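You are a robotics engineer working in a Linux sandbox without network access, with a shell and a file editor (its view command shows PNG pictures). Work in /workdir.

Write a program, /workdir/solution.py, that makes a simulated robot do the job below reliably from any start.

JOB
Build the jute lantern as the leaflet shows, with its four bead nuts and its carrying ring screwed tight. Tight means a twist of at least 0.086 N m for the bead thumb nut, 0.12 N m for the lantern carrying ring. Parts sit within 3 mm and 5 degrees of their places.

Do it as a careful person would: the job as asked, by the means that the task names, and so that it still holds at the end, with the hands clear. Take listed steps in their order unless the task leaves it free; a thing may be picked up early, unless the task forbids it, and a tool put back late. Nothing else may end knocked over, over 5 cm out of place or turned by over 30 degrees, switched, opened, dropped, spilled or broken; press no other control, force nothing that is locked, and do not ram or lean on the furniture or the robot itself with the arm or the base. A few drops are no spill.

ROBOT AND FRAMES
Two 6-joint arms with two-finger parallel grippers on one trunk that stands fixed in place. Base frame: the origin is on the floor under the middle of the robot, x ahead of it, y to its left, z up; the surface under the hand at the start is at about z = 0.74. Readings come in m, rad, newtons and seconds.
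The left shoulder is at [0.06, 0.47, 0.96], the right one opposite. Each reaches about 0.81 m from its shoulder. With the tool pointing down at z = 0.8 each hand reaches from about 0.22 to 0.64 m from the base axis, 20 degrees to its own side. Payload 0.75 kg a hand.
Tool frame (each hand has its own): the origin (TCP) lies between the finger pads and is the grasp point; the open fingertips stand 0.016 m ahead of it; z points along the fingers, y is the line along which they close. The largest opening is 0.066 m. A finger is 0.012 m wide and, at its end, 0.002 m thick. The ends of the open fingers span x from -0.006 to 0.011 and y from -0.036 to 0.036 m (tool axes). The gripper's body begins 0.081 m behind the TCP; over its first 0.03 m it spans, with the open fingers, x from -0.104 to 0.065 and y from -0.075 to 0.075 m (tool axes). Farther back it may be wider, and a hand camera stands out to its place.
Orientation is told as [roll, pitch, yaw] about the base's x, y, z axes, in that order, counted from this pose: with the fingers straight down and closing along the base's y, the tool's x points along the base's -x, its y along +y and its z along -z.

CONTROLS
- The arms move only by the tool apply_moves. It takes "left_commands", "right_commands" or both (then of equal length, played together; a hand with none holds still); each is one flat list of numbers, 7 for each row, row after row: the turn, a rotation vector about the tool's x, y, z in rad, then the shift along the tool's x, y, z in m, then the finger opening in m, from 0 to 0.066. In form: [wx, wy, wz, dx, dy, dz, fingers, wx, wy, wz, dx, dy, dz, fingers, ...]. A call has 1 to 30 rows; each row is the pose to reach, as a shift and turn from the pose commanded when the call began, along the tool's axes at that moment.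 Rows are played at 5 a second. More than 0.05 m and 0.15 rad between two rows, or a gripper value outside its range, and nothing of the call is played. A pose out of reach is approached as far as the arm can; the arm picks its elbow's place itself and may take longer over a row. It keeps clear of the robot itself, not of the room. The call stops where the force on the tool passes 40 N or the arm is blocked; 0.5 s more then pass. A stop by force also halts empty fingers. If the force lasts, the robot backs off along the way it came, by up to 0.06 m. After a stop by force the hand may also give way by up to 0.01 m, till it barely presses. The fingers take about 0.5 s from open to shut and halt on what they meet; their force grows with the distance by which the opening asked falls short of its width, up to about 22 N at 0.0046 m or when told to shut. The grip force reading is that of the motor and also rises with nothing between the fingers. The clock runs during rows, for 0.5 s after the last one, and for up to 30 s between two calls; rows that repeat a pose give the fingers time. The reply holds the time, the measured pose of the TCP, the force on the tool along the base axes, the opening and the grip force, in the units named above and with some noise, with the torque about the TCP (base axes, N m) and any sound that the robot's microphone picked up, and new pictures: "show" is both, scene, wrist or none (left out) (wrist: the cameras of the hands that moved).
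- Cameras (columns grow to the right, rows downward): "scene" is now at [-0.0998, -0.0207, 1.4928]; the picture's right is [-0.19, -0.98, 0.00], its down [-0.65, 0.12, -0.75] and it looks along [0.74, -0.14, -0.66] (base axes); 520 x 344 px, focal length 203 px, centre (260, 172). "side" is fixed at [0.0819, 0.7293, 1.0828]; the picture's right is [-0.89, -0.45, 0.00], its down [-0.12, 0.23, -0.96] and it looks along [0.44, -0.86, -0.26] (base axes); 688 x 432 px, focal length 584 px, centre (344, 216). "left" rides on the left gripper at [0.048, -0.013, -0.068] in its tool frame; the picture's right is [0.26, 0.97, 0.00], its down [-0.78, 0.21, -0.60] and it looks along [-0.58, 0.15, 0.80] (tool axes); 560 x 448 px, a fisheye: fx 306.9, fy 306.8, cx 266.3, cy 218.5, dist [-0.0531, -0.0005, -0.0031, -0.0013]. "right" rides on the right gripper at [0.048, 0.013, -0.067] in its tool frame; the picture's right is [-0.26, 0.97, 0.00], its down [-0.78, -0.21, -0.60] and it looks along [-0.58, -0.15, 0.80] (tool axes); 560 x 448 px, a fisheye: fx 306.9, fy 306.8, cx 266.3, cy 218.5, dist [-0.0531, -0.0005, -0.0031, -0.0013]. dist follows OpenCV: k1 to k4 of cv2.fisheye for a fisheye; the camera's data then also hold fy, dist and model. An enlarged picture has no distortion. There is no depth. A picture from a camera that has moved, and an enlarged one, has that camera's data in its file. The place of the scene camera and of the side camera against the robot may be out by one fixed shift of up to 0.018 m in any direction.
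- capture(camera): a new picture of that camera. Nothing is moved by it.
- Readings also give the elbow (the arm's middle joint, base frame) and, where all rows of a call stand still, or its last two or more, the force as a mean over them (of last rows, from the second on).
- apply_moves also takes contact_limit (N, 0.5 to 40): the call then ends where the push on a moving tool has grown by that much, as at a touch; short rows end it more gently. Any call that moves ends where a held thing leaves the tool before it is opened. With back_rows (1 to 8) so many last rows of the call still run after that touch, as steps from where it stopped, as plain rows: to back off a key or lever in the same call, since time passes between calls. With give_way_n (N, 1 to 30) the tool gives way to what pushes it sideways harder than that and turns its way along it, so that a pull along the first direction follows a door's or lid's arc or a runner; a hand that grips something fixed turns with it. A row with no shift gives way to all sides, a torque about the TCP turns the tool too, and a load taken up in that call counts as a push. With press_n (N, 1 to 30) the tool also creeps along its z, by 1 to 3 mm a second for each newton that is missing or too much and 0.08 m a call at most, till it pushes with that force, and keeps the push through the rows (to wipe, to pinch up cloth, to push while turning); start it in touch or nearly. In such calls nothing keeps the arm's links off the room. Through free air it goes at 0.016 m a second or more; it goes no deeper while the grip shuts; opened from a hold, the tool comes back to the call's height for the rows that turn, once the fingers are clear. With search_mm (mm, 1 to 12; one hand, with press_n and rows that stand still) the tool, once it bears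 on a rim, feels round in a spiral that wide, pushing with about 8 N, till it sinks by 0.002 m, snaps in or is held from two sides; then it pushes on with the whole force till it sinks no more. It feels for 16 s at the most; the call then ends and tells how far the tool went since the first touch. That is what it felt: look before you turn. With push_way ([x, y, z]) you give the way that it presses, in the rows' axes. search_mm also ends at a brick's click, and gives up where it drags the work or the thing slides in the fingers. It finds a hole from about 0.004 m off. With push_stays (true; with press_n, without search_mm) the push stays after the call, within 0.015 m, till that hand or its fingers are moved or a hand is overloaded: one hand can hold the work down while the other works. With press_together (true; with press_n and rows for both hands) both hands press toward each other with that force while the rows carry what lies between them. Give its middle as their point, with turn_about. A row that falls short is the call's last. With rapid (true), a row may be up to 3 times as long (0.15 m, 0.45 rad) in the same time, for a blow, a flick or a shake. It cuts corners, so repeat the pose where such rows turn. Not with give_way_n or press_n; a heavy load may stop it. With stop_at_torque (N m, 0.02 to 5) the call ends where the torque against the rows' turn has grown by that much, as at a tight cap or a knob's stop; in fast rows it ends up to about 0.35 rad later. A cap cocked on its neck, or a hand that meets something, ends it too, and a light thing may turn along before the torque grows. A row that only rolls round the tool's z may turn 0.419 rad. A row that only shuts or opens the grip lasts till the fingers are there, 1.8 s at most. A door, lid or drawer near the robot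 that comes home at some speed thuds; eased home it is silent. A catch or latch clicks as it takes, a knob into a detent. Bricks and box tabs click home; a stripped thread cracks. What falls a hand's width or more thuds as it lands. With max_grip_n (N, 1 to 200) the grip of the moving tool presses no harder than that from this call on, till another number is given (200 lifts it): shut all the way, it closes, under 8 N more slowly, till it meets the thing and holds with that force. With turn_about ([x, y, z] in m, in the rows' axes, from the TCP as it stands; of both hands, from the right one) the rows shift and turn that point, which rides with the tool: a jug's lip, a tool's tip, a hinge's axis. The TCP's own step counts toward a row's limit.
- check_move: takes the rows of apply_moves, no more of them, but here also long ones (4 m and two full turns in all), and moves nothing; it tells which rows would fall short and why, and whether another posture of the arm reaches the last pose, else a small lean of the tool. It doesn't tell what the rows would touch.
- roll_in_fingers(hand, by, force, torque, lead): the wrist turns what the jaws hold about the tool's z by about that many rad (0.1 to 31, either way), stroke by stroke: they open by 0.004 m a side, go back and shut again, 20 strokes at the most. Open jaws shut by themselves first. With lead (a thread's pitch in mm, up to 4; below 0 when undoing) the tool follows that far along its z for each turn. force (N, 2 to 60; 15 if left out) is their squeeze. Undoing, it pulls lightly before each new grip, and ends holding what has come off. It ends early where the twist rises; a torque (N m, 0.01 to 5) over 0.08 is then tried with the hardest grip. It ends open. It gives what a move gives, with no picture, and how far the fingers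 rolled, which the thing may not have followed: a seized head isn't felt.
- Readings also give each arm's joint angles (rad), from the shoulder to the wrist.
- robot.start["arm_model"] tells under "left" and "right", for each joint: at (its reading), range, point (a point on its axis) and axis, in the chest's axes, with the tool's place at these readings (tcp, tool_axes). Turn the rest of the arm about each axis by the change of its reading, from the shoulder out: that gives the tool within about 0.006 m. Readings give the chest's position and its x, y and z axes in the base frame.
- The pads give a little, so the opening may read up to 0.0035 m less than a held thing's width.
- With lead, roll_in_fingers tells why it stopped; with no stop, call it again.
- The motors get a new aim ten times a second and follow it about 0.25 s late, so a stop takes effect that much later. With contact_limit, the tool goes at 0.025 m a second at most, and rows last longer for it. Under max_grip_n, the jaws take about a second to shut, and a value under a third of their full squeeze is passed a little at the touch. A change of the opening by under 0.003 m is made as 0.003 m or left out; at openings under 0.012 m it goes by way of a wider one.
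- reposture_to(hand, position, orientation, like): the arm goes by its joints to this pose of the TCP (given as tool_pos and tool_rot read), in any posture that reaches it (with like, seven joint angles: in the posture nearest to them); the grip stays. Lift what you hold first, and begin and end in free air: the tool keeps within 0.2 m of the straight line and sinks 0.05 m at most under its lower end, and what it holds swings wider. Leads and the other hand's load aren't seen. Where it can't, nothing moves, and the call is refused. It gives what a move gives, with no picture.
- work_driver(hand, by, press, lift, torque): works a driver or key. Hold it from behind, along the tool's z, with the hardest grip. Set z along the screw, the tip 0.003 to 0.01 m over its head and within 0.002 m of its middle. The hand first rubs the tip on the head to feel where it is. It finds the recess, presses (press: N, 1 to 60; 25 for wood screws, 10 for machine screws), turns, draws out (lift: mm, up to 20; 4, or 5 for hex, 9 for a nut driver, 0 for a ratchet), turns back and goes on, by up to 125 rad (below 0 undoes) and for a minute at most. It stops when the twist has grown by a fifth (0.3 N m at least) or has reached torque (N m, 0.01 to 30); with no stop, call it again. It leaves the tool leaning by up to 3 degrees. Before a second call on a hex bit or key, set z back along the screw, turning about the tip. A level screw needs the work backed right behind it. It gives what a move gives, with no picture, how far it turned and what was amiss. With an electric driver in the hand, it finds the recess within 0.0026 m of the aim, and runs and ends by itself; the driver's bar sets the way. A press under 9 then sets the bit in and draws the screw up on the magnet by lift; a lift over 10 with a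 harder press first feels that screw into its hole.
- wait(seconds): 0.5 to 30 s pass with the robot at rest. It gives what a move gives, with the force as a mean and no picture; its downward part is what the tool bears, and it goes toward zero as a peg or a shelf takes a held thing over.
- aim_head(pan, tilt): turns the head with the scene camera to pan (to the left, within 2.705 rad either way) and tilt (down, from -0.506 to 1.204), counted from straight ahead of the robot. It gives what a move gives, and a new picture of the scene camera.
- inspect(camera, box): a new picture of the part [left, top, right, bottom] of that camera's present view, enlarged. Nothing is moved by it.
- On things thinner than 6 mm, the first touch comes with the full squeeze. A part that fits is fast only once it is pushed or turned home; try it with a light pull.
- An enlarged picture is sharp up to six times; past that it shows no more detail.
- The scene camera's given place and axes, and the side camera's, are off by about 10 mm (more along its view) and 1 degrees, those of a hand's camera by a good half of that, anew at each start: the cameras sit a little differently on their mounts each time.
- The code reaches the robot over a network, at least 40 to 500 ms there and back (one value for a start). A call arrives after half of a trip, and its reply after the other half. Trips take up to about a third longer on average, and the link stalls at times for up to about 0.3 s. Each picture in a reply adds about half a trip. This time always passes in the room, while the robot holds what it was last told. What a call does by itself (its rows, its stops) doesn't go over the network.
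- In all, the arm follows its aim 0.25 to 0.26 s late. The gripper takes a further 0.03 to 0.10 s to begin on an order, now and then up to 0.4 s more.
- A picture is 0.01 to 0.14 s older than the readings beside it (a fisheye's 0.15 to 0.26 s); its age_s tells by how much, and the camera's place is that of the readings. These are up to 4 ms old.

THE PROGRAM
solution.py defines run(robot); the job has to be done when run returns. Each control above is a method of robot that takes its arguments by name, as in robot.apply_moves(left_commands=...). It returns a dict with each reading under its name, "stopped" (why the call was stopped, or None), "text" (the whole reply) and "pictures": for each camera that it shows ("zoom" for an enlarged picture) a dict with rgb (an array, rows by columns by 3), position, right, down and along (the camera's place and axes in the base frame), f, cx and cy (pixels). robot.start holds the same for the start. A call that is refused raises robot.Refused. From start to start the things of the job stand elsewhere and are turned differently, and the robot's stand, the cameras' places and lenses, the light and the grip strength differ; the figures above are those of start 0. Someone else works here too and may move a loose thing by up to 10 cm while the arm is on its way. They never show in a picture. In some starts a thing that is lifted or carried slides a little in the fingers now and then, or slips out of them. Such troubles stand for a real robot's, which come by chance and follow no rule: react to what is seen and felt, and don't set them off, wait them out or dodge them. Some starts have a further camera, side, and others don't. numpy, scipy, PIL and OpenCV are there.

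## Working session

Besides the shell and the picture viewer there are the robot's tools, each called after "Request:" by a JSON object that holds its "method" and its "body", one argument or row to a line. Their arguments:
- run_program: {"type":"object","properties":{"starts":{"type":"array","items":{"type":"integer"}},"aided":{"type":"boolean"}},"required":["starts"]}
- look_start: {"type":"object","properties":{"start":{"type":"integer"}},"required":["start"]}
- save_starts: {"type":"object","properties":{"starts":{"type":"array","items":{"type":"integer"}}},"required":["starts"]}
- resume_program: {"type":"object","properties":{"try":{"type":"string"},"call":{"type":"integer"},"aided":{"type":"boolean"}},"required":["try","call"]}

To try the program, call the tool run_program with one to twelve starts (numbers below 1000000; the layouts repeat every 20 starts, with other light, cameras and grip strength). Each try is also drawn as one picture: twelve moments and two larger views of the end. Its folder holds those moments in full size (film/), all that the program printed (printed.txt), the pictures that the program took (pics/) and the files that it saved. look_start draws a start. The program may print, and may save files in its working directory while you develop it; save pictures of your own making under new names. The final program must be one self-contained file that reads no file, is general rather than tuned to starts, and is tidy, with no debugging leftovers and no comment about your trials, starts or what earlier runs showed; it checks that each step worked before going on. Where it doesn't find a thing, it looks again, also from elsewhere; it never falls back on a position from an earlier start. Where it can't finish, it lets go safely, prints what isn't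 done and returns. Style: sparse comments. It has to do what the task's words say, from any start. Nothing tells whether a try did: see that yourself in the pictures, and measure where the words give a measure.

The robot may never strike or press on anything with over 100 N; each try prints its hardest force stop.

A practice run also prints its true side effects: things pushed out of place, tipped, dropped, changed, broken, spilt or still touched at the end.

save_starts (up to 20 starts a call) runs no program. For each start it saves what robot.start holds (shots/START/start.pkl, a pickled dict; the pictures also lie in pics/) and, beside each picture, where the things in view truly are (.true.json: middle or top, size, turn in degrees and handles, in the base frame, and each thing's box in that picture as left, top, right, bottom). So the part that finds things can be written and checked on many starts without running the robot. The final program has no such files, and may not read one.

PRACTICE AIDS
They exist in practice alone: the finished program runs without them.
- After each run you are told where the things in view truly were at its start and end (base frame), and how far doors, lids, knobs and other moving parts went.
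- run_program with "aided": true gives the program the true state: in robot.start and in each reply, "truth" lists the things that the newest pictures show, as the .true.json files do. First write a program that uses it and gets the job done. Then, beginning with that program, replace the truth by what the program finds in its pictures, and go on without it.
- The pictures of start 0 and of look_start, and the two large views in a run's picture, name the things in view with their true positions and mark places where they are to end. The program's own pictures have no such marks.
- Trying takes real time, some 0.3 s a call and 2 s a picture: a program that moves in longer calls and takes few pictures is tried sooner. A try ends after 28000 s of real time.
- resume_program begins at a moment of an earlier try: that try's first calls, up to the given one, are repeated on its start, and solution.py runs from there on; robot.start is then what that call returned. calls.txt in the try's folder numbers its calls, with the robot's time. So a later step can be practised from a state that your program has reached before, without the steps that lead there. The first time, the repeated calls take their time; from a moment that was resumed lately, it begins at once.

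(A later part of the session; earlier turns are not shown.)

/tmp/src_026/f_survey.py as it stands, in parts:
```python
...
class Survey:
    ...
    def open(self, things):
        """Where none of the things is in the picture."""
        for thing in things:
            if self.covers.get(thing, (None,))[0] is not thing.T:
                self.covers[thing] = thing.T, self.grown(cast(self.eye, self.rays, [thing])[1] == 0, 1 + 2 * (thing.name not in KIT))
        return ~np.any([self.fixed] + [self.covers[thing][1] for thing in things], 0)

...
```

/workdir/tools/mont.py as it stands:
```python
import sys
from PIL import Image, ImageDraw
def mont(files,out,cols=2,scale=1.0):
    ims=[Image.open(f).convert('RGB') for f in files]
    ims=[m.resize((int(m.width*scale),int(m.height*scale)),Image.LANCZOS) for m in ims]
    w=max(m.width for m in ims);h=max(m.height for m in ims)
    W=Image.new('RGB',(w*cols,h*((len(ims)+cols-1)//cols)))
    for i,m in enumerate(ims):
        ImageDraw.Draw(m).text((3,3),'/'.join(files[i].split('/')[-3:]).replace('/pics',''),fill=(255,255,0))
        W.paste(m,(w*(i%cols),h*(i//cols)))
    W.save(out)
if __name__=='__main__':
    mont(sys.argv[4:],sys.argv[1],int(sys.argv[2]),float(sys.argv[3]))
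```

View /workdir/runs/026_start201/film.png

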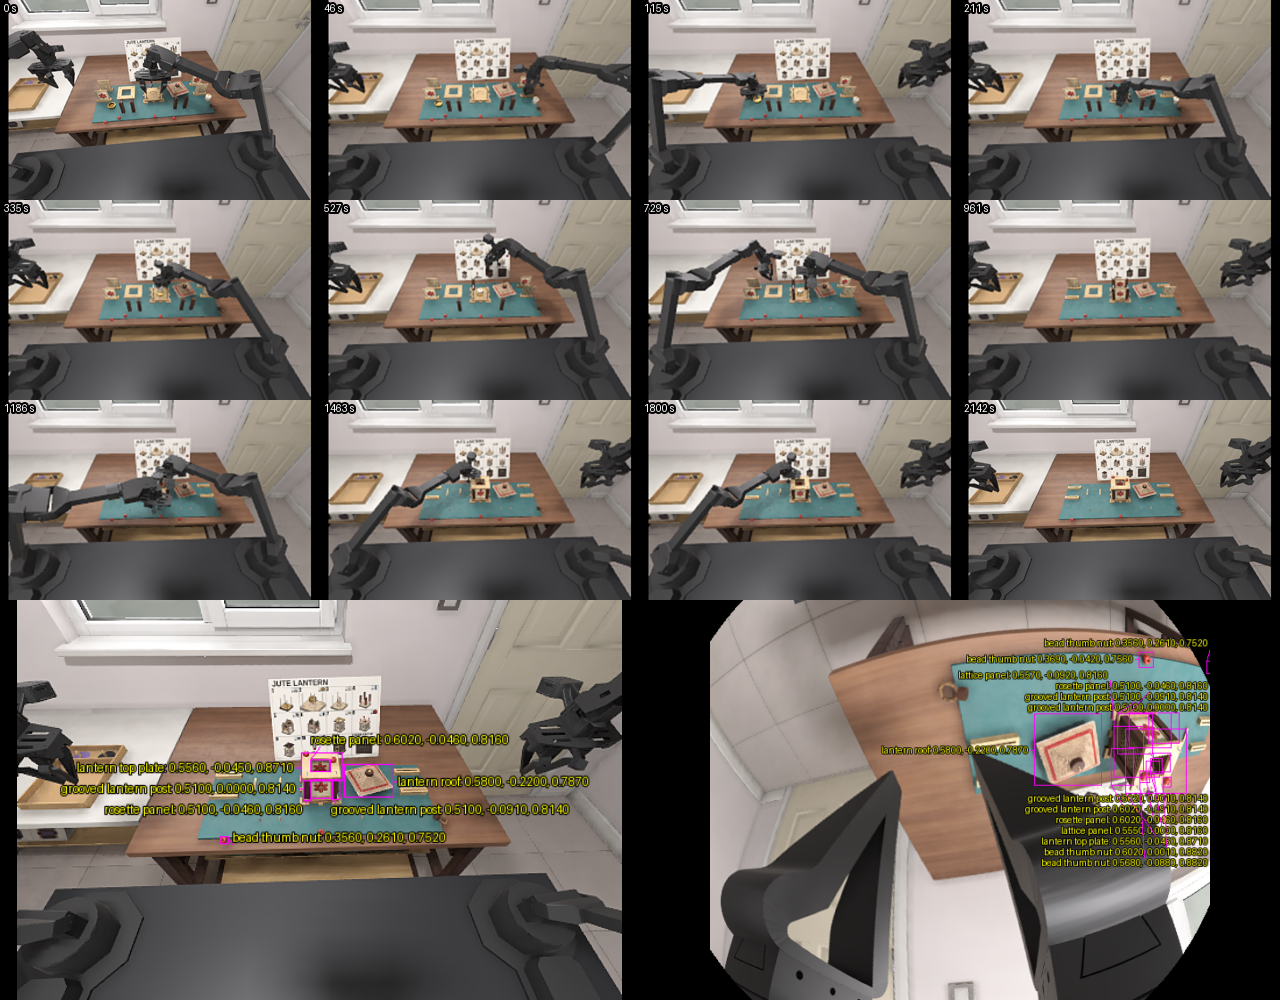

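```bash
cd /workdir; awk '/STEP 12/,0' runs/026_start201/log.txt | cut -c1-210 | head -90
```

```text
[1446 2007s] STEP 12 nut
[1450 2016s] look172 q=0.73 s[-0.    0.    0.    0.04  0.   -0.04] base [0.44 1.19 1.27] 0.0s
[1450 2016s] PLAN nut 0.77 pick right
[1454 2023s] look173 q=0.55 r[ 0.01 -0.    0.    0.18  0.02 -0.06] s[-0.   -0.    0.01  0.15 -0.04 -0.04] base [0.44 1.19 1.27] 0.1s
[1454 2023s] GONE nut [-208.33 -117.14    1.19] 1.00 1.00
[1455 2023s] FOUND nut 0.84 0.52 1.00 p[-208.05 -117.5     1.01] lean[56.67 -7.21] yaw81.8
[1455 2023s] EXAMINED nut p[-207.97 -117.72    0.36] lean[56.66 -7.42] yaw81.9
[1455 2023s] PLAN nut 0.97 pick right
[1458 2032s] look174 q=0.76 r[-0.    0.01  0.   -0.04 -0.02  0.02] base [0.44 1.2  1.26] 0.2s
[1458 2032s]     nut 0.74/88 p[-207.74 -116.9     1.65] lean[-56.68   7.35] yaw-6.8 d [-0.01 -0.1   0.07  0.23  0.81  1.29]
[1464 2040s] grip nut 19.70 20.50 [ 0.27  0.11  0.39  0.23  0.69 -0.76]
[1467 2042s] look175 q=0.75 r[-0.02 -0.   -0.    0.09  0.    0.08] base [0.45 1.23 1.23] 0.1s
[1467 2042s]     nut 0.65/90 p[-208.24 -116.16   39.18] lean[-56.89   6.63] yaw-6.3 d [-0.26 -2.45  0.92 -0.26  0.42  0.33]
[1467 2042s] PLAN nut 0.36 insert right
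[1476 2064s] look176 q=0.78 r[ 0.    0.02  0.   -0.12  0.08 -0.06] l[ 0.    0.01  0.   -0.02 -0.02 -0.13] s[ 0.    0.    0.    0.    0.02 -0.01] base [0.33 1.07 0.95] 0.2s
[1476 2064s]     nut 0.70/123 p[ 47.2  -44.18 157.  ] lean[-0.21 -0.41] yaw-164.7 d [ 0.7  -1.01 -0.01  0.55  1.02 -0.78]
[1476 2064s] insert nut h 18.00 due inf misses 0 [ 0.41 -0.21 -0.02 -0.14  0.6 ] [ 0.06 -0.08  0.09]
[1487 2072s] look177 q=0.80 r[-0.    0.01 -0.   -0.    0.04  0.  ] l[-0.    0.   -0.   -0.01 -0.01 -0.01] s[ 0.    0.    0.   -0.    0.01 -0.01] base [0.3  1.04 0.83] 0.2s
[1487 2072s]     nut 0.70/115 p[ 47.2  -45.25 140.22] lean[-0.15 -0.14] yaw-164.8 d [ 0.37 -0.06  0.01 -0.2   0.03  0.  ]
[1487 2072s] insert nut h 1.21 due 7.50 misses 0 [ 0.14 -0.15 -0.11 -0.09 -0.33] [-0.12  0.15 -0.13]
[1495 2078s] look178 q=0.69 r[ 0.    0.   -0.    0.19 -0.11  0.1 ] l[-0.01 -0.01 -0.   -0.03 -0.    0.02] s[-0.    0.   -0.01 -0.05 -0.05 -0.05] base [0.18 1.   0.63] 0.3s
[1495 2078s]     nut 0.43/155 p[ 47.36 -44.08 138.71] lean[0.08 0.28] yaw-164.8 d [-0.45  0.05  0.01  0.24  0.89 -1.08]
[1500 2078s] look179 q=0.69 r[ 0.    0.03  0.    0.11 -0.07  0.04] l[-0.   -0.   -0.   -0.02 -0.    0.01] s[-0.   -0.   -0.   -0.04 -0.02 -0.01] base [0.19 1.06 0.6 ] 0.3s
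[1500 2078s]     nut 0.46/154 p[ 47.11 -44.05 138.87] lean[0.01 1.2 ] yaw-164.7 d [-0.92 -0.07  0.11 -0.05  1.11  0.16]
[1500 2078s] PLACED nut 0.46 1.18 -0.13 1.19
[1500 2078s] ARC nut right 40.00 -280.00 -376.00
[1506 2094s] look180 q=0.68 r[ 0.   -0.01  0.    0.04  0.    0.05] base [0.19 1.01 0.61] 0.2s
[1506 2094s]     nut 0.76/89 p[ 43.46 -46.08 139.8 ] lean[-0.32 -0.18] yaw-164.8 d [ 0.19 -0.32 -0.02 -3.74 -0.85  0.93]
[1515 2106s] STOPPED stopped in row 1 (right hand): the held thing left the tool; the commanded pose is now the measured one
[1516 2107s] TROUBLE Stopped('the right arm was stopped in row 1 (right hand): the held thing left the tool; the commanded pose is now the measured one')
[1520 2112s] look181 q=0.70 s[-0.    0.01  0.   -0.06  0.01  0.08] base [ 0.6   1.5  -0.75] 0.1s
[1520 2112s] ARC nut right 40.00 -280.00 -376.00
[1523 2114s] look182 q=0.68 r[-0.    0.    0.   -0.02 -0.02 -0.03] base [ 0.48  0.55 -0.11] 0.2s
[1523 2114s]     nut 0.08/91 p[ 49.32 -47.45 139.32] lean[ 0.03 -0.05] yaw-164.3 d [ 0.05  0.03 -0.    1.33 -1.19 -0.49]
[1523 2114s] TROUBLE Trouble('the nut is not where it was')
[1524 2114s] look183 q=0.71 s[-0.    0.01  0.   -0.04  0.01  0.03] base [ 0.58  1.51 -0.75] 0.1s
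[1524 2114s] ARC nut right 40.00 -280.00 -376.00
[1527 2116s] look184 q=0.68 r[ 0.01  0.    0.   -0.02 -0.01  0.04] base [0.47 0.54 0.01] 0.3s
[1527 2116s]     nut 0.09/90 p[ 49.35 -47.58 139.21] lean[ 0.09 -0.04] yaw-164.2 d [ 0.04  0.09  0.    1.38 -1.3  -0.12]
[1527 2116s] TROUBLE Trouble('the nut is not where it was')
[1528 2116s] look185 q=0.71 s[-0.    0.   -0.   -0.03  0.01  0.03] base [ 0.59  1.44 -0.75] 0.1s
[1528 2116s] ARC nut right 40.00 -280.00 -376.00
[1531 2118s] look186 q=0.70 r[ 0.    0.    0.   -0.02 -0.01  0.  ] base [ 0.52  0.52 -0.04] 0.3s
[1531 2118s]     nut 0.09/91 p[ 49.57 -46.92 139.13] lean[ 0.02 -0.03] yaw-164.1 d [ 0.03  0.02 -0.01  1.66 -0.65 -0.09]
[1531 2118s] TROUBLE Trouble('the nut is not where it was')
[1532 2118s] look187 q=0.71 s[-0.    0.   -0.   -0.02  0.01  0.04] base [ 0.55  1.61 -0.81] 0.1s
[1532 2118s] ARC nut right 40.00 -280.00 -376.00
[1535 2121s] look188 q=0.68 r[ 0.01 -0.    0.   -0.   -0.01  0.03] base [ 0.46  0.5  -0.14] 0.3s
[1535 2121s]     nut 0.10/91 p[ 49.63 -47.56 139.13] lean[ 0.03 -0.04] yaw-164.1 d [ 0.04  0.03 -0.    1.58 -1.19 -0.  ]
[1535 2121s] TROUBLE Trouble('the nut is not where it was')
[1536 2121s] look189 q=0.71 s[-0.    0.   -0.   -0.02  0.01  0.04] base [ 0.57  1.54 -0.78] 0.1s
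[1536 2121s] ARC nut right 40.00 -280.00 -376.00
[1539 2123s] look190 q=0.68 r[ 0.   -0.    0.   -0.01 -0.01  0.  ] base [0.45 0.56 0.04] 0.3s
[1539 2123s]     nut 0.09/90 p[ 49.4  -47.19 138.95] lean[0.05 0.01] yaw-164.0 d [-0.01  0.05 -0.    1.41 -0.87 -0.18]
[1539 2123s] TROUBLE Trouble('the nut is not where it was')
[1540 2123s] look191 q=0.71 s[-0.    0.   -0.   -0.02  0.01  0.04] base [ 0.55  1.5  -0.81] 0.1s
[1540 2123s] ARC nut right 40.00 -280.00 -376.00
[1543 2126s] look192 q=0.69 r[ 0.   -0.    0.   -0.01 -0.01 -0.02] base [ 0.44  0.46 -0.05] 0.3s
[1543 2126s]     nut 0.09/90 p[ 49.6  -47.09 138.76] lean[0.   0.01] yaw-163.9 d [-0.01  0.   -0.01  1.67 -0.72 -0.2 ]
[1543 2126s] TROUBLE Trouble('the nut is not where it was')
[1544 2126s] look193 q=0.71 s[-0.    0.   -0.   -0.02  0.01  0.04] base [ 0.59  1.5  -0.77] 0.1s
[1544 2126s] ARC nut right 40.00 -280.00 -376.00
[1547 2128s] look194 q=0.67 r[ 0.   -0.    0.   -0.01 -0.01  0.  ] base [ 0.54  0.48 -0.03] 0.3s
[1547 2128s]     nut 0.09/91 p[ 49.68 -47.05 138.7 ] lean[ 0.01 -0.08] yaw-163.7 d [ 0.08  0.01 -0.    1.71 -0.76 -0.06]
[1547 2128s] TROUBLE Trouble('the nut is not where it was')
[1548 2128s] look195 q=0.71 s[-0.    0.   -0.   -0.01  0.01  0.03] base [ 0.55  1.51 -0.81] 0.1s
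[1548 2128s] ARC nut right 40.00 -280.00 -376.00
[1551 2130s] look196 q=0.69 r[ 0.   -0.    0.   -0.   -0.01  0.01] base [ 0.48  0.43 -0.11] 0.3s
[1551 2130s]     nut 0.08/90 p[ 49.88 -47.22 138.92] lean[ 0.05 -0.05] yaw-163.7 d [ 0.05  0.05  0.    1.93 -0.85  0.21]
[1551 2130s] TROUBLE Trouble('the nut is not where it was')
[1552 2130s] look197 q=0.71 s[-0.    0.   -0.   -0.01  0.01  0.03] base [ 0.56  1.38 -0.81] 0.1s
[1552 2130s] ARC nut right 40.00 -280.00 -376.00
[1555 2132s] look198 q=0.67 r[ 0.   -0.    0.   -0.   -0.02 -0.  ] base [ 0.49  0.44 -0.1 ] 0.3s
[1555 2132s]     nut 0.10/90 p[ 49.46 -47.48 138.55] lean[-0.03  0.02] yaw-163.7 d [-0.02 -0.03 -0.01  1.64 -1.12 -0.38]
[1555 2132s] TROUBLE Trouble('the nut is not where it was')
[1556 2132s] look199 q=0.71 s[-0.    0.   -0.   -0.01  0.01  0.03] base [ 0.59  1.39 -0.78] 0.1s
```

```bash
cd /workdir; for s in 208 215 217 200; do echo == $s; tail -14 runs/026_start$s/log.txt | cut -c1-200; done; cat src/e_cell.py
```

```text
== 208
[2232 4298s]    likeliest ring [0.75] p[ -0.24   0.82 186.14] lean[0.39 0.43] yaw74.5
[2232 4298s] STROKE turns 5.97 height -0.17 tight True felt 2 over 0.00 stroke 9.74 followed 7.17
[2236 4307s] shut gap 4.1 F 18.4 f [12.2  5.8  0. ] m [-0.06  0.22  0.18]
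[2237 4310s]    turn -382.79 twist -0.57 False gap 5.4 F 19.0 f [13.4  6.6  1.1] m [-0.03 -0.05  0.52] lag [  1.51 -43.55 -13.07  -2.88  12.94  38.02]
[2240 4311s] look271 q=0.81 r[ 0.   -0.    0.01  0.03  0.04  0.  ] s[-0.    0.   -0.    0.03  0.03 -0.04] base [-6.09 -5.74 -4.54] 0.1s
[2240 4311s]     ring 0.76/112 p[ -0.12   0.91 186.16] lean[0.4 0.5] yaw72.5 d [-0.01  0.06  7.71  0.06 -0.35 -0.14]
[2240 4311s]    likeliest roof [0.82] p[ -0.56   0.77 118.91] lean[0.19 0.08] yaw-2.3
[2240 4311s]    likeliest ring [0.75] p[ -0.1    0.93 186.06] lean[0.42 0.44] yaw72.4
[2240 4311s] STROKE turns 6.00 height -0.24 tight True felt 3 over 0.00 stroke 9.74 followed 2.34
[2243 4319s] CHECKPOINT 17
[2245 4325s] look272 q=0.67 s[-0.06 -0.   -0.03  0.05  0.06 -0.06] base [-6.15 -4.32 -3.82] 0.1s
[2246 4325s] look273 q=0.61 s[-0.01 -0.   -0.01  0.03  0.12  0.04] base [-7.05 -5.29 -5.2 ] 0.1s
[2246 4325s]     roof 0.81/312 p[  0.49  -0.35 118.58] lean[-0.01  0.26] yaw-2.3 d [ 0.18 -0.41 -0.02 -0.39 -1.85 -0.32]
[2246 4325s] FINAL roof 0.81 7.95 -0.32 0.45
== 215
[2043 3828s]    likeliest ring [0.75] p[  0.1    1.21 186.25] lean[0.09 0.48] yaw174.9
[2043 3828s] STROKE turns 6.05 height -0.10 tight False felt 1 over 0.00 stroke 9.74 followed 0.22
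[2048 3837s] shut gap 38.7 F 15.9 f [9.7 6.7 0.8] m [ 0.1  -0.07 -0.03]
[2049 3840s]    turn -193.12 twist -0.22 False gap 38.3 F 16.3 f [8.  6.1 0. ] m [ 0.01 -0.02  0.21] lag [  4.66 -52.18   9.95  -4.52 -10.96  19.79]
[2053 3842s] look267 q=0.80 r[-0.    0.    0.01 -0.04  0.04 -0.03] s[-0.   -0.   -0.   -0.01  0.01 -0.04] base [-4.88  1.05 -2.35] 0.2s
[2053 3842s]     ring 0.74/245 p[  0.2    1.16 186.24] lean[0.08 0.47] yaw175.2 d [-0.12  0.12 10.04  0.2  -0.25 -0.1 ]
[2053 3842s]    likeliest roof [0.8] p[  0.11   0.95 118.92] lean[0.05 0.2 ] yaw178.1
[2053 3842s]    likeliest ring [0.75] p[  0.23   1.19 186.23] lean[0.14 0.49] yaw175.1
[2053 3842s] STROKE turns 6.07 height -0.11 tight True felt 2 over 0.00 stroke 9.74 followed -0.34
[2056 3849s] CHECKPOINT 17
[2058 3855s] look268 q=0.70 s[-0.04 -0.   -0.02  0.02  0.04 -0.03] base [-4.79  1.02 -2.25] 0.1s
[2059 3855s] look269 q=0.62 s[-0.01 -0.   -0.01 -0.01  0.09  0.  ] base [-4.93  1.24 -3.12] 0.1s
[2059 3855s]     roof 0.76/333 p[  0.38   0.27 118.96] lean[0.01 0.24] yaw178.0 d [ 0.1  -0.02 -0.19  0.31 -0.8   0.03]
[2059 3855s] FINAL roof 0.76 3.95 0.03 0.10
== 217
[1852 3619s]    likeliest ring [0.65, 0.61, 0.48, 0.47, 0.51, 0.68] p[  0.93   2.14 186.41] lean[-0.39  0.53] yaw10.3
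[1852 3619s] STROKE turns 6.10 height 0.41 tight True felt 1 over 0.00 stroke 9.74 followed -163.12
[1857 3632s] shut gap 4.6 F 16.6 f [ 0.9 -1.8  0. ] m [-0.22 -0.16  0.1 ]
[1858 3634s]    turn -87.94 twist -0.64 False gap 6.8 F 19.7 f [  7.  -16.    1.2] m [ 0.01 -0.2   0.65] lag [ -2.8  -44.59  -7.43   1.29   7.32 -44.32]
[1862 3636s] look253 q=0.76 l[ 0.01  0.01  0.01  0.05  0.15 -0.13] s[-0.    0.   -0.   -0.01  0.05 -0.  ] base [-2.36  6.03 -3.09] 0.2s
[1862 3636s]     ring 0.58/212 p[  1.1    1.84 185.75] lean[-0.05  0.84] yaw-2.8 d [-0.13  0.04 -3.32  0.33 -0.66 -0.64]
[1862 3636s]    likeliest roof [0.77] p[  0.87   1.5  118.7 ] lean[0.14 0.41] yaw-1.4
[1862 3636s]    likeliest ring [0.74] p[  1.06   1.83 185.75] lean[-0.22  0.44] yaw12.1
[1862 3636s] STROKE turns 6.13 height -0.26 tight True felt 2 over 0.03 stroke 9.74 followed -1.66
[1865 3644s] CHECKPOINT 17
[1868 3653s] look254 q=0.62 s[-0.05  0.   -0.02  0.03  0.02 -0.01] base [-2.47  6.87  0.22] 0.1s
[1869 3653s] look255 q=0.63 s[-0.   -0.   -0.01  0.02 -0.03 -0.01] base [-2.6   6.69  0.92] 0.1s
[1869 3653s]     roof 0.80/344 p[  1.33   0.85 118.37] lean[0.04 0.13] yaw-1.6 d [-0.9   0.26 -0.09 -0.22 -0.92 -0.  ]
[1869 3653s] FINAL roof 0.80 8.25 0.02 0.94
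== 200
[1949 3824s]    turn -177.74 twist -0.15 False gap 38.2 F 15.6 f [14.   8.4  2.3] m [-0.05  0.17  0.29] lag [  2.75 -48.92  -0.99   1.61  -4.95  17.23]
[1952 3826s] look258 q=0.81 r[ 0.    0.   -0.   -0.   -0.01 -0.02] s[-0.    0.    0.    0.03  0.04  0.  ] base [-3.    0.64 -0.2 ] 0.1s
[1952 3826s]     ring 0.71/163 p[  0.33   0.79 186.73] lean[0.13 0.04] yaw-168.8 d [-0.01  0.    9.71 -0.25 -0.3   0.06]
[1952 3826s]    likeliest roof [0.81] p[  0.27   0.97 119.07] lean[ 0.07 -0.2 ] yaw178.0
[1952 3826s]    likeliest ring [0.7] p[  0.29   0.71 186.8 ] lean[0.13 0.03] yaw-168.0
[1952 3826s] STROKE turns 6.05 height 0.27 tight False felt 3 over 0.00 stroke 9.74 followed -0.36
[1955 3833s] CHECKPOINT 17
[1957 3840s] look259 q=0.73 s[-0.02 -0.   -0.01  0.01  0.   -0.  ] base [-2.78  0.73 -1.23] 0.1s
[1958 3840s] look260 q=0.69 s[-0.   -0.   -0.    0.03  0.01  0.  ] base [-2.13  0.26 -0.64] 0.1s
[1958 3840s]     roof 0.78/323 p[  0.32   0.45 119.25] lean[0.11 0.06] yaw178.0 d [-0.05 -0.02 -0.29 -0.03  0.49  0.12]
[1958 3840s] FINAL roof 0.78 1.77 0.13 0.05
[1959 3840s] look261 q=0.84 s[-0.    0.    0.    0.03  0.01  0.03] base [-2.15  0.16 -0.65] 0.0s
[1959 3840s]     ring 0.81/35 p[  0.04   0.23 186.76] lean[ 0.39 -0.08] yaw-167.2 d [ 0.12  0.26 -0.05  0.15 -0.05 -0.04]
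[1959 3840s] FINAL ring 0.81 0.41 -5.89 0.31

# ---------------------------------------------------------------- the workplace: routes and looks

HOME = vec(0.1, -0.6, 1.95, 0, 1.6, 0)


def grid(*axes):
    return [a.ravel() for a in np.meshgrid(*axes, indexing='ij')]


def found_share(result):
    return sum(share * count for share, count in result) / max(sum(count for _, count in result), 1)


class Cell:
    """Everything is kept in the kit's frame, whose origin lies on the mat under the middle of the lantern's base."""

    def __init__(self, robot):
        self.robot, self.head = robot, Head(robot)
        self.arms = [Arm(robot, 'right'), Arm(robot, 'left')]
        self.shapes = {name: make(DIM) for name, make in MAKERS.items()}
        self.bench = Body('bench', frame(), self.shapes['bench'])
        self.base = Body('base', frame(), self.shapes['base'], spread(0.01, 0.2, 0.3, 0.02))
        self.landmarks, self.parts, self.built = [self.bench, self.base], [], self.base.riders
        self.leaflet = Body('leaflet', at(0.16, 0, 0), make_leaflet())
        self.trunk = Body('trunk', frame(), make_blocks([((-300, -620, 0), (185, 620, 845)), ((-200, -120, 0), (20, 120, 1600))]))

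    def stand_at(self, T):
        """Sets where the robot's own frame lies, as far as the head camera tells."""
        self.trunk.T = T
        for arm in self.arms:
            arm.footing = T
            arm.calibrate()

    def other(self, arm):
        return self.arms[1 - self.arms.index(arm)]

    def things(self):
        return self.landmarks + self.parts + [self.leaflet] + self.arms[0].bodies() + self.arms[1].bodies()

    def obstacles(self, arm, skip=(), with_other=True):
        things = [thing for thing in self.landmarks + self.parts if thing not in skip and thing is not arm.held]
        return things + [self.leaflet, self.trunk] + (self.other(arm).bodies() if with_other else [])

    def route(self, arm, goal, gap, wide):
        """A joint path that keeps clear of all things, timed by how much room it has; None if there is none."""
        def away(q):
            return norm((q[:, None] - ends) * LEVERS, axis=2)

        def room(q):
            widest = gaps + (gaps.max() - gaps) * np.clip(away(q) / 0.03 - 1, 0, 1)
            return clearance(arm.hull(q, widest.min(1), load), things, 0.045)

        def spare(q):
            return room(q) - np.minimum(tight - 0.3 * np.abs(tight) - MM + 7 * wide * away(q), wide).min(1)

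        ends, gaps = np.array([arm.q, goal]), np.maximum(vec(arm.gap, gap), arm.opening if arm.held else 0)
        load, things = arm.load(), self.obstacles(arm)
        tight, random = room(ends), np.random.default_rng(1)
        nodes = [ends, [HOME]]
        for q, T in zip(ends, arm.hand(ends)):
            back, up = grid([0, 0.04, 0.09, 0.15], [0, 0.03, 0.07, 0.13, 0.2])
            nodes.append(arm.solve(shifted(T, np.outer(up, UP) - np.outer(back, T[:3, 2])))[1:])
            lift, fold = grid([0.07, 0.15, 0.3], [0, 0.2, 0.5])
            nodes.append(q + np.outer(lift, [0, -1, 0, 0, 0.7, 0]) + np.outer(fold, [0, -0.7, 1, 0, -0.3, 0]))
        nodes = np.concatenate(nodes)
        pairs, mix = nodes[random.integers(len(nodes), size=(2, 50))], random.random((50, 6))
        nodes = np.r_[nodes, pairs[0] * mix + pairs[1] * (1 - mix) + random.normal(size=(50, 6)) * 0.1]
        nodes = np.r_[ends, nodes[2:][leeway(nodes[2:]) > 0]]
        nodes = nodes[np.r_[True, True, spare(nodes[2:]) > 0]]
        cost, checked = norm((nodes[:, None] - nodes) * LEVERS, axis=2) + 0.03, set()
        while len(checked) < 500:
            far, before = dijkstra(cost, indices=0, return_predecessors=True)
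            if not np.isfinite(far[1]):
                break
            way = [1]
            while way[0]:
                way.insert(0, before[way[0]])
            for edge in zip(way, way[1:]):
                if edge not in checked:
                    checked.add(edge)
                    if spare(resampled(nodes[list(edge)], 0.015)).min() < 0:
                        cost[edge] = cost[edge[::-1]] = np.inf
                        cost[edge, :] += 0.001 * len(checked)
                        break
            else:
                path = resampled(nodes[way], 0.01)
                left = np.linspace(0.01 * len(path), 0, len(path))
                pace = np.clip(np.minimum(0.9 * room(path), 0.012 + 0.5 * left), 0.008, 0.04)
                times = np.r_[0, np.cumsum(norm(np.diff(path, axis=0) * LEVERS, axis=1) / pace[1:])]
                marks = np.linspace(0, times[-1], int(times[-1]) + 2)[1:]
                return np.stack([np.interp(marks, times, column) for column in path.T], 1)

    def travel(self, arm, goal, gap=None, rest=3):
        """Goes there by a free way, and changes the opening once the fingers are in the clear."""
        gap = arm.gap if gap is None else gap
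        for wide in (0.022, 0.011, 0.005):
            path = self.route(arm, goal, gap, wide)
            if path is not None:
                gone = norm((path - arm.q) * LEVERS, axis=1)
                return arm.play(path, rest=rest, gap=np.where(np.maximum.accumulate(gone) < min(0.06, gone[-1] / 2), arm.gap, gap))
        raise Trouble(f'the {arm.name} arm finds no free way')

    def park(self, arm):
        if np.abs(arm.q - HOME).max() > 0.1:
            self.travel(arm, HOME, rest=0)

    def in_sight(self, eye, points, things):
        """The share of the points that nothing hides from there."""
        distance = norm(points - eye, axis=1)
        return np.mean(cast(eye, unit(points - eye), things)[0] > distance)

    def viewpoint(self, arm, target, radius, wish, skip=(), near=0.14, also=()):
        """Joint angles from which the hand's camera sees the target, and also these sets of points.

        wish rates heading, elevation and distance.
        """
        heading, rise, far = grid(np.arange(-180, 180, 15) * DEG, vec(12, 22, 34, 47, 60, 72) * DEG, near + vec(0, 0.05, 0.11, 0.18, 0.27, 0.38))
        R = pointing(heading, np.pi / 2 - rise - 0.9)
        eyes = target - far[:, None] * np.c_[np.cos(heading) * np.cos(rise), np.sin(heading) * np.cos(rise), -np.sin(rise)]
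        q = arm.solve(frame(R, eyes - R @ arm.mount.p))
        cost = wish(heading, rise, far) + 0.5 * norm((q - arm.q) * LEVERS, axis=1) + np.where(leeway(q) > 0.03, 0, np.inf)
        best = np.argsort(cost)[:min(np.isfinite(cost).sum(), 120)]
        if len(best):
            best = best[clearance(arm.hull(q[best], arm.opening, arm.load()), self.obstacles(arm), 0.04) > 0.03][:40]
        sights, things = [target + radius * np.r_[circle(8), [UP]], *also], self.obstacles(arm, skip)
        cost = [cost[k] - 2 * sum(self.in_sight(eyes[k], points, things) for points in sights) for k in best]
        return q[best[np.argmin(cost)]] if len(best) else None

    def lock_on(self, view):
        """Finds a camera's pose from a rough guess, trying other guesses until the picture agrees."""
        camera, random, trials = view.camera, np.random.default_rng(2), []
        guess, cov = camera.T, camera.cov
        for n in range(14):
            camera.T, camera.cov = nudged(guess, random.multivariate_normal(np.zeros(6), cov) * (n > 0)), 2 * cov
            result = fit([view], self.things(), [camera], self.landmarks + self.parts, starts=64, rounds=6)
            trials.append((found_share(result.values()), camera.T, camera.cov))
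            if trials[-1][0] > 0.55:
                break
        share, T, sure = max(trials, key=first)
        note('LOCK', camera.name, len(trials), share)
        camera.T, camera.cov = (T, 9 * sure + spread(0.15, 0.15, 0.8, 0.8)) if share > 0.42 else (guess, cov)
        return share > 0.42

    def look(self, eyes, subjects=(), spots=(), starts=12):
        """Measures the cameras' and the subjects' poses; returns how much of each subject's outline was found.

        The built parts help to place the base, except for a nut in the hand: they have play on the rods that it has to meet.
        """
        things, views, cameras, locked = self.things(), [], [eye.camera() for eye in eyes], True
        for eye, camera in zip(eyes, cameras):
            if eye is not self.head:
                views.append(eye.whole(camera))
                if np.trace(camera.cov[3:, 3:]) > (4 * MM) ** 2:
                    locked &= self.lock_on(views[-1])
            for point, radius in spots:
                views += eye.close_up(camera, point, radius)
        self.base.cov = self.base.cov + spread(0.005, 0.02, 0.04, 0.01)
        threading = any(arm.held and arm.held.name == 'nut' for arm in self.arms) and len(eyes) > 1
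        known = self.landmarks + [part for part in self.built if part not in subjects and not threading]
        result = fit(views, things, [*cameras, self.base, *subjects], [*known, *subjects], starts=starts)
        self.views, self.quality = views, found_share([result[thing] for thing in known]) * locked
        if self.quality > 0.3:
            for eye, camera in zip(eyes, cameras):
                eye.saw(camera)
        for arm in self.arms:
            if arm.held in subjects:
                arm.take(arm.held)
        return [result[subject] for subject in subjects]

    def jostled(self):
        """The base has some play in its cradle, and may have used it; it lies flat unless it is clearly tipped."""
        if not self.tipped():
            self.move_base(at(*self.base.p[:2], 0, yaw_of(self.base.T)))
        self.base.cov = spread(0.02, 0.5, 0.7, 0.04)

    def tipped(self):
        return lean_of(self.base.T) > 1.2 * DEG

    def move_base(self, T):
        move = T @ inv(self.base.T)
        for body in [self.base, *self.built]:
            body.T = move @ body.T

    def find_base(self):
        if self.tipped():
            self.move_base(frame())
        self.base.cov = spread(1.5, 1.5, 2.5, 1.5)
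        self.look([self.head], spots=[(0.06 * UP, 0.12)], starts=48)
        self.jostled()

    def find_mount(self, arm):
        """Places the hand's camera against the fingers that it sees."""
        fingers = [Body('finger', at(0, way * arm.opening / 2, 0), shape) for way, shape in zip((1, -1), arm.shapes)]
        trial = Body(arm.name, arm.mount.T, cov=arm.mount.cov)
        result = fit([arm.whole(trial)], fingers, [trial], starts=64, rounds=6)
        if found_share(result.values()) > 0.6:
            arm.mount.T, arm.mount.cov = trial.T, 4 * trial.cov + spread(0.1, 0.1, 0.2, 0.2)
            arm.calibrate()
        return found_share(result.values())
```

```bash
cd /workdir; sed -n '1476,1522p' runs/026_start201/calls.txt | cut -c1-230; ls runs/026_start201/looks | tail -30 | head -12; python3 tools/mont.py /tmp/a.jpg 1 0.6 runs/026_start201/looks/17[678].jpg runs/026_start201/looks/180.jpg; python3 -c "
from PIL import Image; print(Image.open('/tmp/a.jpg').size)"
```

```text
1476 2064.5 s inspect
1477 2065.8 s apply_moves
1478 2066.8 s apply_moves
1479 2067.8 s apply_moves
1480 2068.8 s apply_moves
1481 2069.8 s apply_moves
1482 2071.6 s apply_moves
1483 2071.7 s capture
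1484 2071.8 s inspect
1485 2071.9 s capture
1486 2072.0 s inspect
1487 2072.1 s inspect
1488 2073.6 s apply_moves
1489 2075.0 s apply_moves
1490 2077.6 s apply_moves
1491 2077.6 s capture
1492 2077.8 s inspect
1493 2077.9 s capture
1494 2078.0 s inspect
1495 2078.1 s inspect
1496 2078.5 s capture
1497 2078.7 s inspect
1498 2078.8 s capture
1499 2078.9 s inspect
1500 2079.0 s inspect
1501 2086.0 s apply_moves
1502 2086.8 s apply_moves
1503 2093.4 s apply_moves
1504 2094.4 s apply_moves
1505 2094.4 s capture
1506 2094.6 s inspect
1507 2096.0 s apply_moves
1508 2097.0 s apply_moves
1509 2098.5 s apply_moves
1510 2099.5 s apply_moves
1511 2100.5 s apply_moves
1512 2101.4 s apply_moves
1513 2102.4 s apply_moves
1514 2103.5 s apply_moves
1515 2106.3 s apply_moves
1516 2107.1 s reposture_to
1517 2108.0 s apply_moves
1518 2109.0 s apply_moves
1519 2111.6 s apply_moves
1520 2111.6 s inspect
1521 2113.6 s apply_moves
1522 2113.7 s capture
170.jpg
171.jpg
172.jpg
173.jpg
174.jpg
175.jpg
176.jpg
177.jpg
178.jpg
179.jpg
180.jpg
181.jpg
(1008, 2688)
```

View /tmp/a.jpg

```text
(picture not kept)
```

```bash
cd /workdir; python3 /tmp/re2.py runs/026_* 2>&1 | cut -c1-230 | head -40; cat /tmp/re2.py | head -20; for s in 203 207 210 211; do echo == $s; grep -B5 -A12 "TROUBLE" runs/026_start$s/log.txt | grep -v "look[0-9]" | cut -c1-190; done
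```

```text
Traceback (most recent call last):
  File "/tmp/re2.py", line 3, in <module>
    L=open(f'runs/{r}/log.txt').read().split('\n'); i0=[i for i,l in enumerate(L) if 'ARC ring' in l]
      ~~~~^^^^^^^^^^^^^^^^^^^^^
FileNotFoundError: [Errno 2] No such file or directory: 'runs/runs/026_start200/log.txt'
import sys,re
for r in sys.argv[1:]:
    L=open(f'runs/{r}/log.txt').read().split('\n'); i0=[i for i,l in enumerate(L) if 'ARC ring' in l]
    if not i0: continue
    print(r,L[i0[0]],L[-2][:40]); rows=[]; gap=tw=g2=''
    for l in L[i0[0]:]:
        if ' shut ' in l: gap=l.split()[4]; tw=''
        if '   turn' in l: m=re.search(r'twist (\S+) (\w+) gap (\S+)',l); tw+=f'{-float(m[1]):.2f}{"!" if m[2]=="True" else ""}'; g2=m[3]
        if 'STROKE' in l:
            m=re.search(r'turns (\S+) height (\S+) tight (\w+) felt (\d+) over (\S+) stroke (\S+) followed (\S+)',l)
            rows.append(f'[{m[1]} h{float(m[2]):.1f} g{gap}>{g2} T{tw} {float(m[6]):.0f}/{float(m[7]):.0f} f{m[4]}]')
    print('   ',len(rows),*rows[-13:])
== 203
[1457 2193s] PLAN ring 1.21 pick right
[1460 2201s]     ring 0.69/230 p[  13.55 -415.59    2.25] lean[22.14 52.79] yaw-22.5 d [ 0.65 -0.48  0.05  0.02  0.14 -0.89]
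[1466 2209s] grip ring 23.50 24.00 [ 0.02 -0.04  0.39 -0.05  0.43 -0.05]
[1467 2212s] STOPPED stopped in row 6 (right hand): the held thing left the tool; the commanded pose is now the measured one
[1468 2213s] TROUBLE Stopped('the right arm was stopped in row 6 (right hand): the held thing left the tool; the commanded pose is now the measured one')
[1476 2224s] FOUND ring 0.62 0.45 0.83 p[  -4.97 -405.13    3.94] lean[51.94  0.3 ] yaw96.7
[1476 2224s] HUNT [ -10. -380.   10.] ['ring']
[1481 2232s] FOUND ring 0.75 0.68 1.00 p[  15.   -419.42    2.92] lean[20.24 53.58] yaw159.1
[1485 2236s] GONE ring [  15.   -419.42    2.92] 1.00 0.95
[1486 2236s] FOUND ring 0.73 0.68 1.00 p[  14.78 -419.32    3.33] lean[20.54 53.48] yaw158.7
[1486 2236s] EXAMINED ring p[  14.78 -419.34    3.22] lean[20.51 53.49] yaw159.4
[1486 2236s] PLAN ring 0.99 pick right
== 207
[1522 2536s] PLAN ring 0.86 pick right
[1525 2545s]     ring 0.53/235 p[-145.88 -287.13   14.29] lean[-31.33 -46.51] yaw146.8 d [ 0.01  0.28 -0.12 -0.23  0.41 -0.08]
[1532 2555s] grip ring 23.40 24.00 [-0.38  0.46 -0.02 -0.24 -0.46 -1.  ]
[1533 2557s] STOPPED stopped in row 6 (right hand): the held thing left the tool; the commanded pose is now the measured one
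[1534 2558s] TROUBLE Stopped('the right arm was stopped in row 6 (right hand): the held thing left the tool; the commanded pose is now the measured one')
[1542 2569s] FOUND ring 0.82 0.82 1.00 p[-143.05 -287.48   12.12] lean[-32.2  -45.88] yaw-32.9
[1546 2576s] GONE ring [-143.05 -287.48   12.12] 1.00 0.99
[1547 2576s] FOUND ring 0.60 0.88 1.00 p[-144.1  -285.9    13.87] lean[-31.97 -46.16] yaw-30.6
[1547 2576s] EXAMINED ring p[-144.29 -285.85   14.18] lean[-31.67 -46.26] yaw-30.5
[1547 2576s] PLAN ring 0.93 pick right
[1550 2585s]     ring 0.52/233 p[-144.5  -285.51   14.26] lean[-32.07 -46.03] yaw148.7 d [ 0.    0.35 -0.41 -0.21  0.34  0.07]
[1555 2593s] grip ring 23.40 24.00 [-0.42 -0.39  0.02  2.73 -0.82  0.19]
[1556 2596s] squash gap 23.4 F 9.7 f [ 0.   1.1 -5.8] m [-0.17 -0.02 -0.15]
== 210
[1445 2382s] PLAN ring 0.98 pick right
[1448 2390s]     ring 0.73/219 p[-151.37 -433.32    2.51] lean[-12.09  55.93] yaw10.4 d [ 0.91  0.17  0.14 -0.03 -0.05 -0.44]
[1451 2396s] grip ring 23.50 24.00 [ 0.14 -0.25 -0.13  1.44 -0.24  0.71]
[1452 2400s] STOPPED stopped in row 10 (right hand): the held thing left the tool; the commanded pose is now the measured one
[1453 2401s] TROUBLE Stopped('the right arm was stopped in row 10 (right hand): the held thing left the tool; the commanded pose is now the measured one')
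[1461 2412s] FOUND ring 0.74 0.66 1.00 p[-157.06 -443.86    1.04] lean[-7.04 56.44] yaw172.8
[1465 2420s] GONE ring [-157.06 -443.86    1.04] 1.00 1.00
[1466 2420s] FOUND ring 0.73 0.70 1.00 p[-157.38 -441.02    2.49] lean[-8.64 56.57] yaw168.1
[1466 2420s] EXAMINED ring p[-157.49 -441.08    2.99] lean[-8.65 56.55] yaw167.8
[1466 2420s] PLAN ring 1.31 pick right
[1470 2433s]     ring 0.76/202 p[-157.76 -442.      3.13] lean[-8.33 56.58] yaw167.3 d [-0.32 -0.23 -0.31 -0.27 -0.92  0.13]
[1475 2442s] grip ring 21.80 24.00 [ 0.11 -0.07  0.08  1.6  -0.8  -0.38]
[1476 2445s] squash gap 21.8 F 9.7 f [-0.4  1.1 -6.3] m [ 0.09 -0.19  0.11]
== 211
[721 1033s] PLAN plate 0.42 pick right
[724 1044s]     plate 0.79/177 p[ 34.83 189.72   8.08] lean[ 0.1  -0.01] yaw90.1 d [-0.01 -0.44  0.07  0.37 -0.35 -0.91]
[729 1050s] grip plate 29.00 30.30 [ 0.2  -0.26  0.4  -1.13 -0.07  1.86]
[730 1052s] STOPPED stopped in row 6 (right hand): the held thing left the tool; the commanded pose is now the measured one
[731 1053s] TROUBLE Stopped('the right arm was stopped in row 6 (right hand): the held thing left the tool; the commanded pose is now the measured one')
[740 1067s] FOUND plate 0.84 0.85 0.83 p[ 33.58 190.67   9.22] lean[0.53 0.03] yaw0.2
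[740 1067s] PLAN plate 0.39 pick right
[743 1078s]     plate 0.80/176 p[ 34.19 189.96   8.13] lean[0.1  0.01] yaw90.3 d [ 0.02 -0.43  0.15  0.61 -0.71 -1.09]
[746 1082s] grip plate 29.00 30.30 [-0.09 -0.01  0.1  -0.75 -0.78 -2.81]
[748 1084s]     plate 0.77/161 p[ 33.68 189.28  43.77] lean[-0.76 -0.37] yaw90.0 d [ 0.49 -0.72 -0.14  0.14  0.22 -0.26]
[748 1084s] PLAN plate 0.03 insert right
[755 1100s]     plate 0.75/469 p[  2.27   0.36 153.51] lean[ 0.42 -0.81] yaw-0.0 d [ 0.59  0.42 -0.03  0.42 -0.4   0.24]
```

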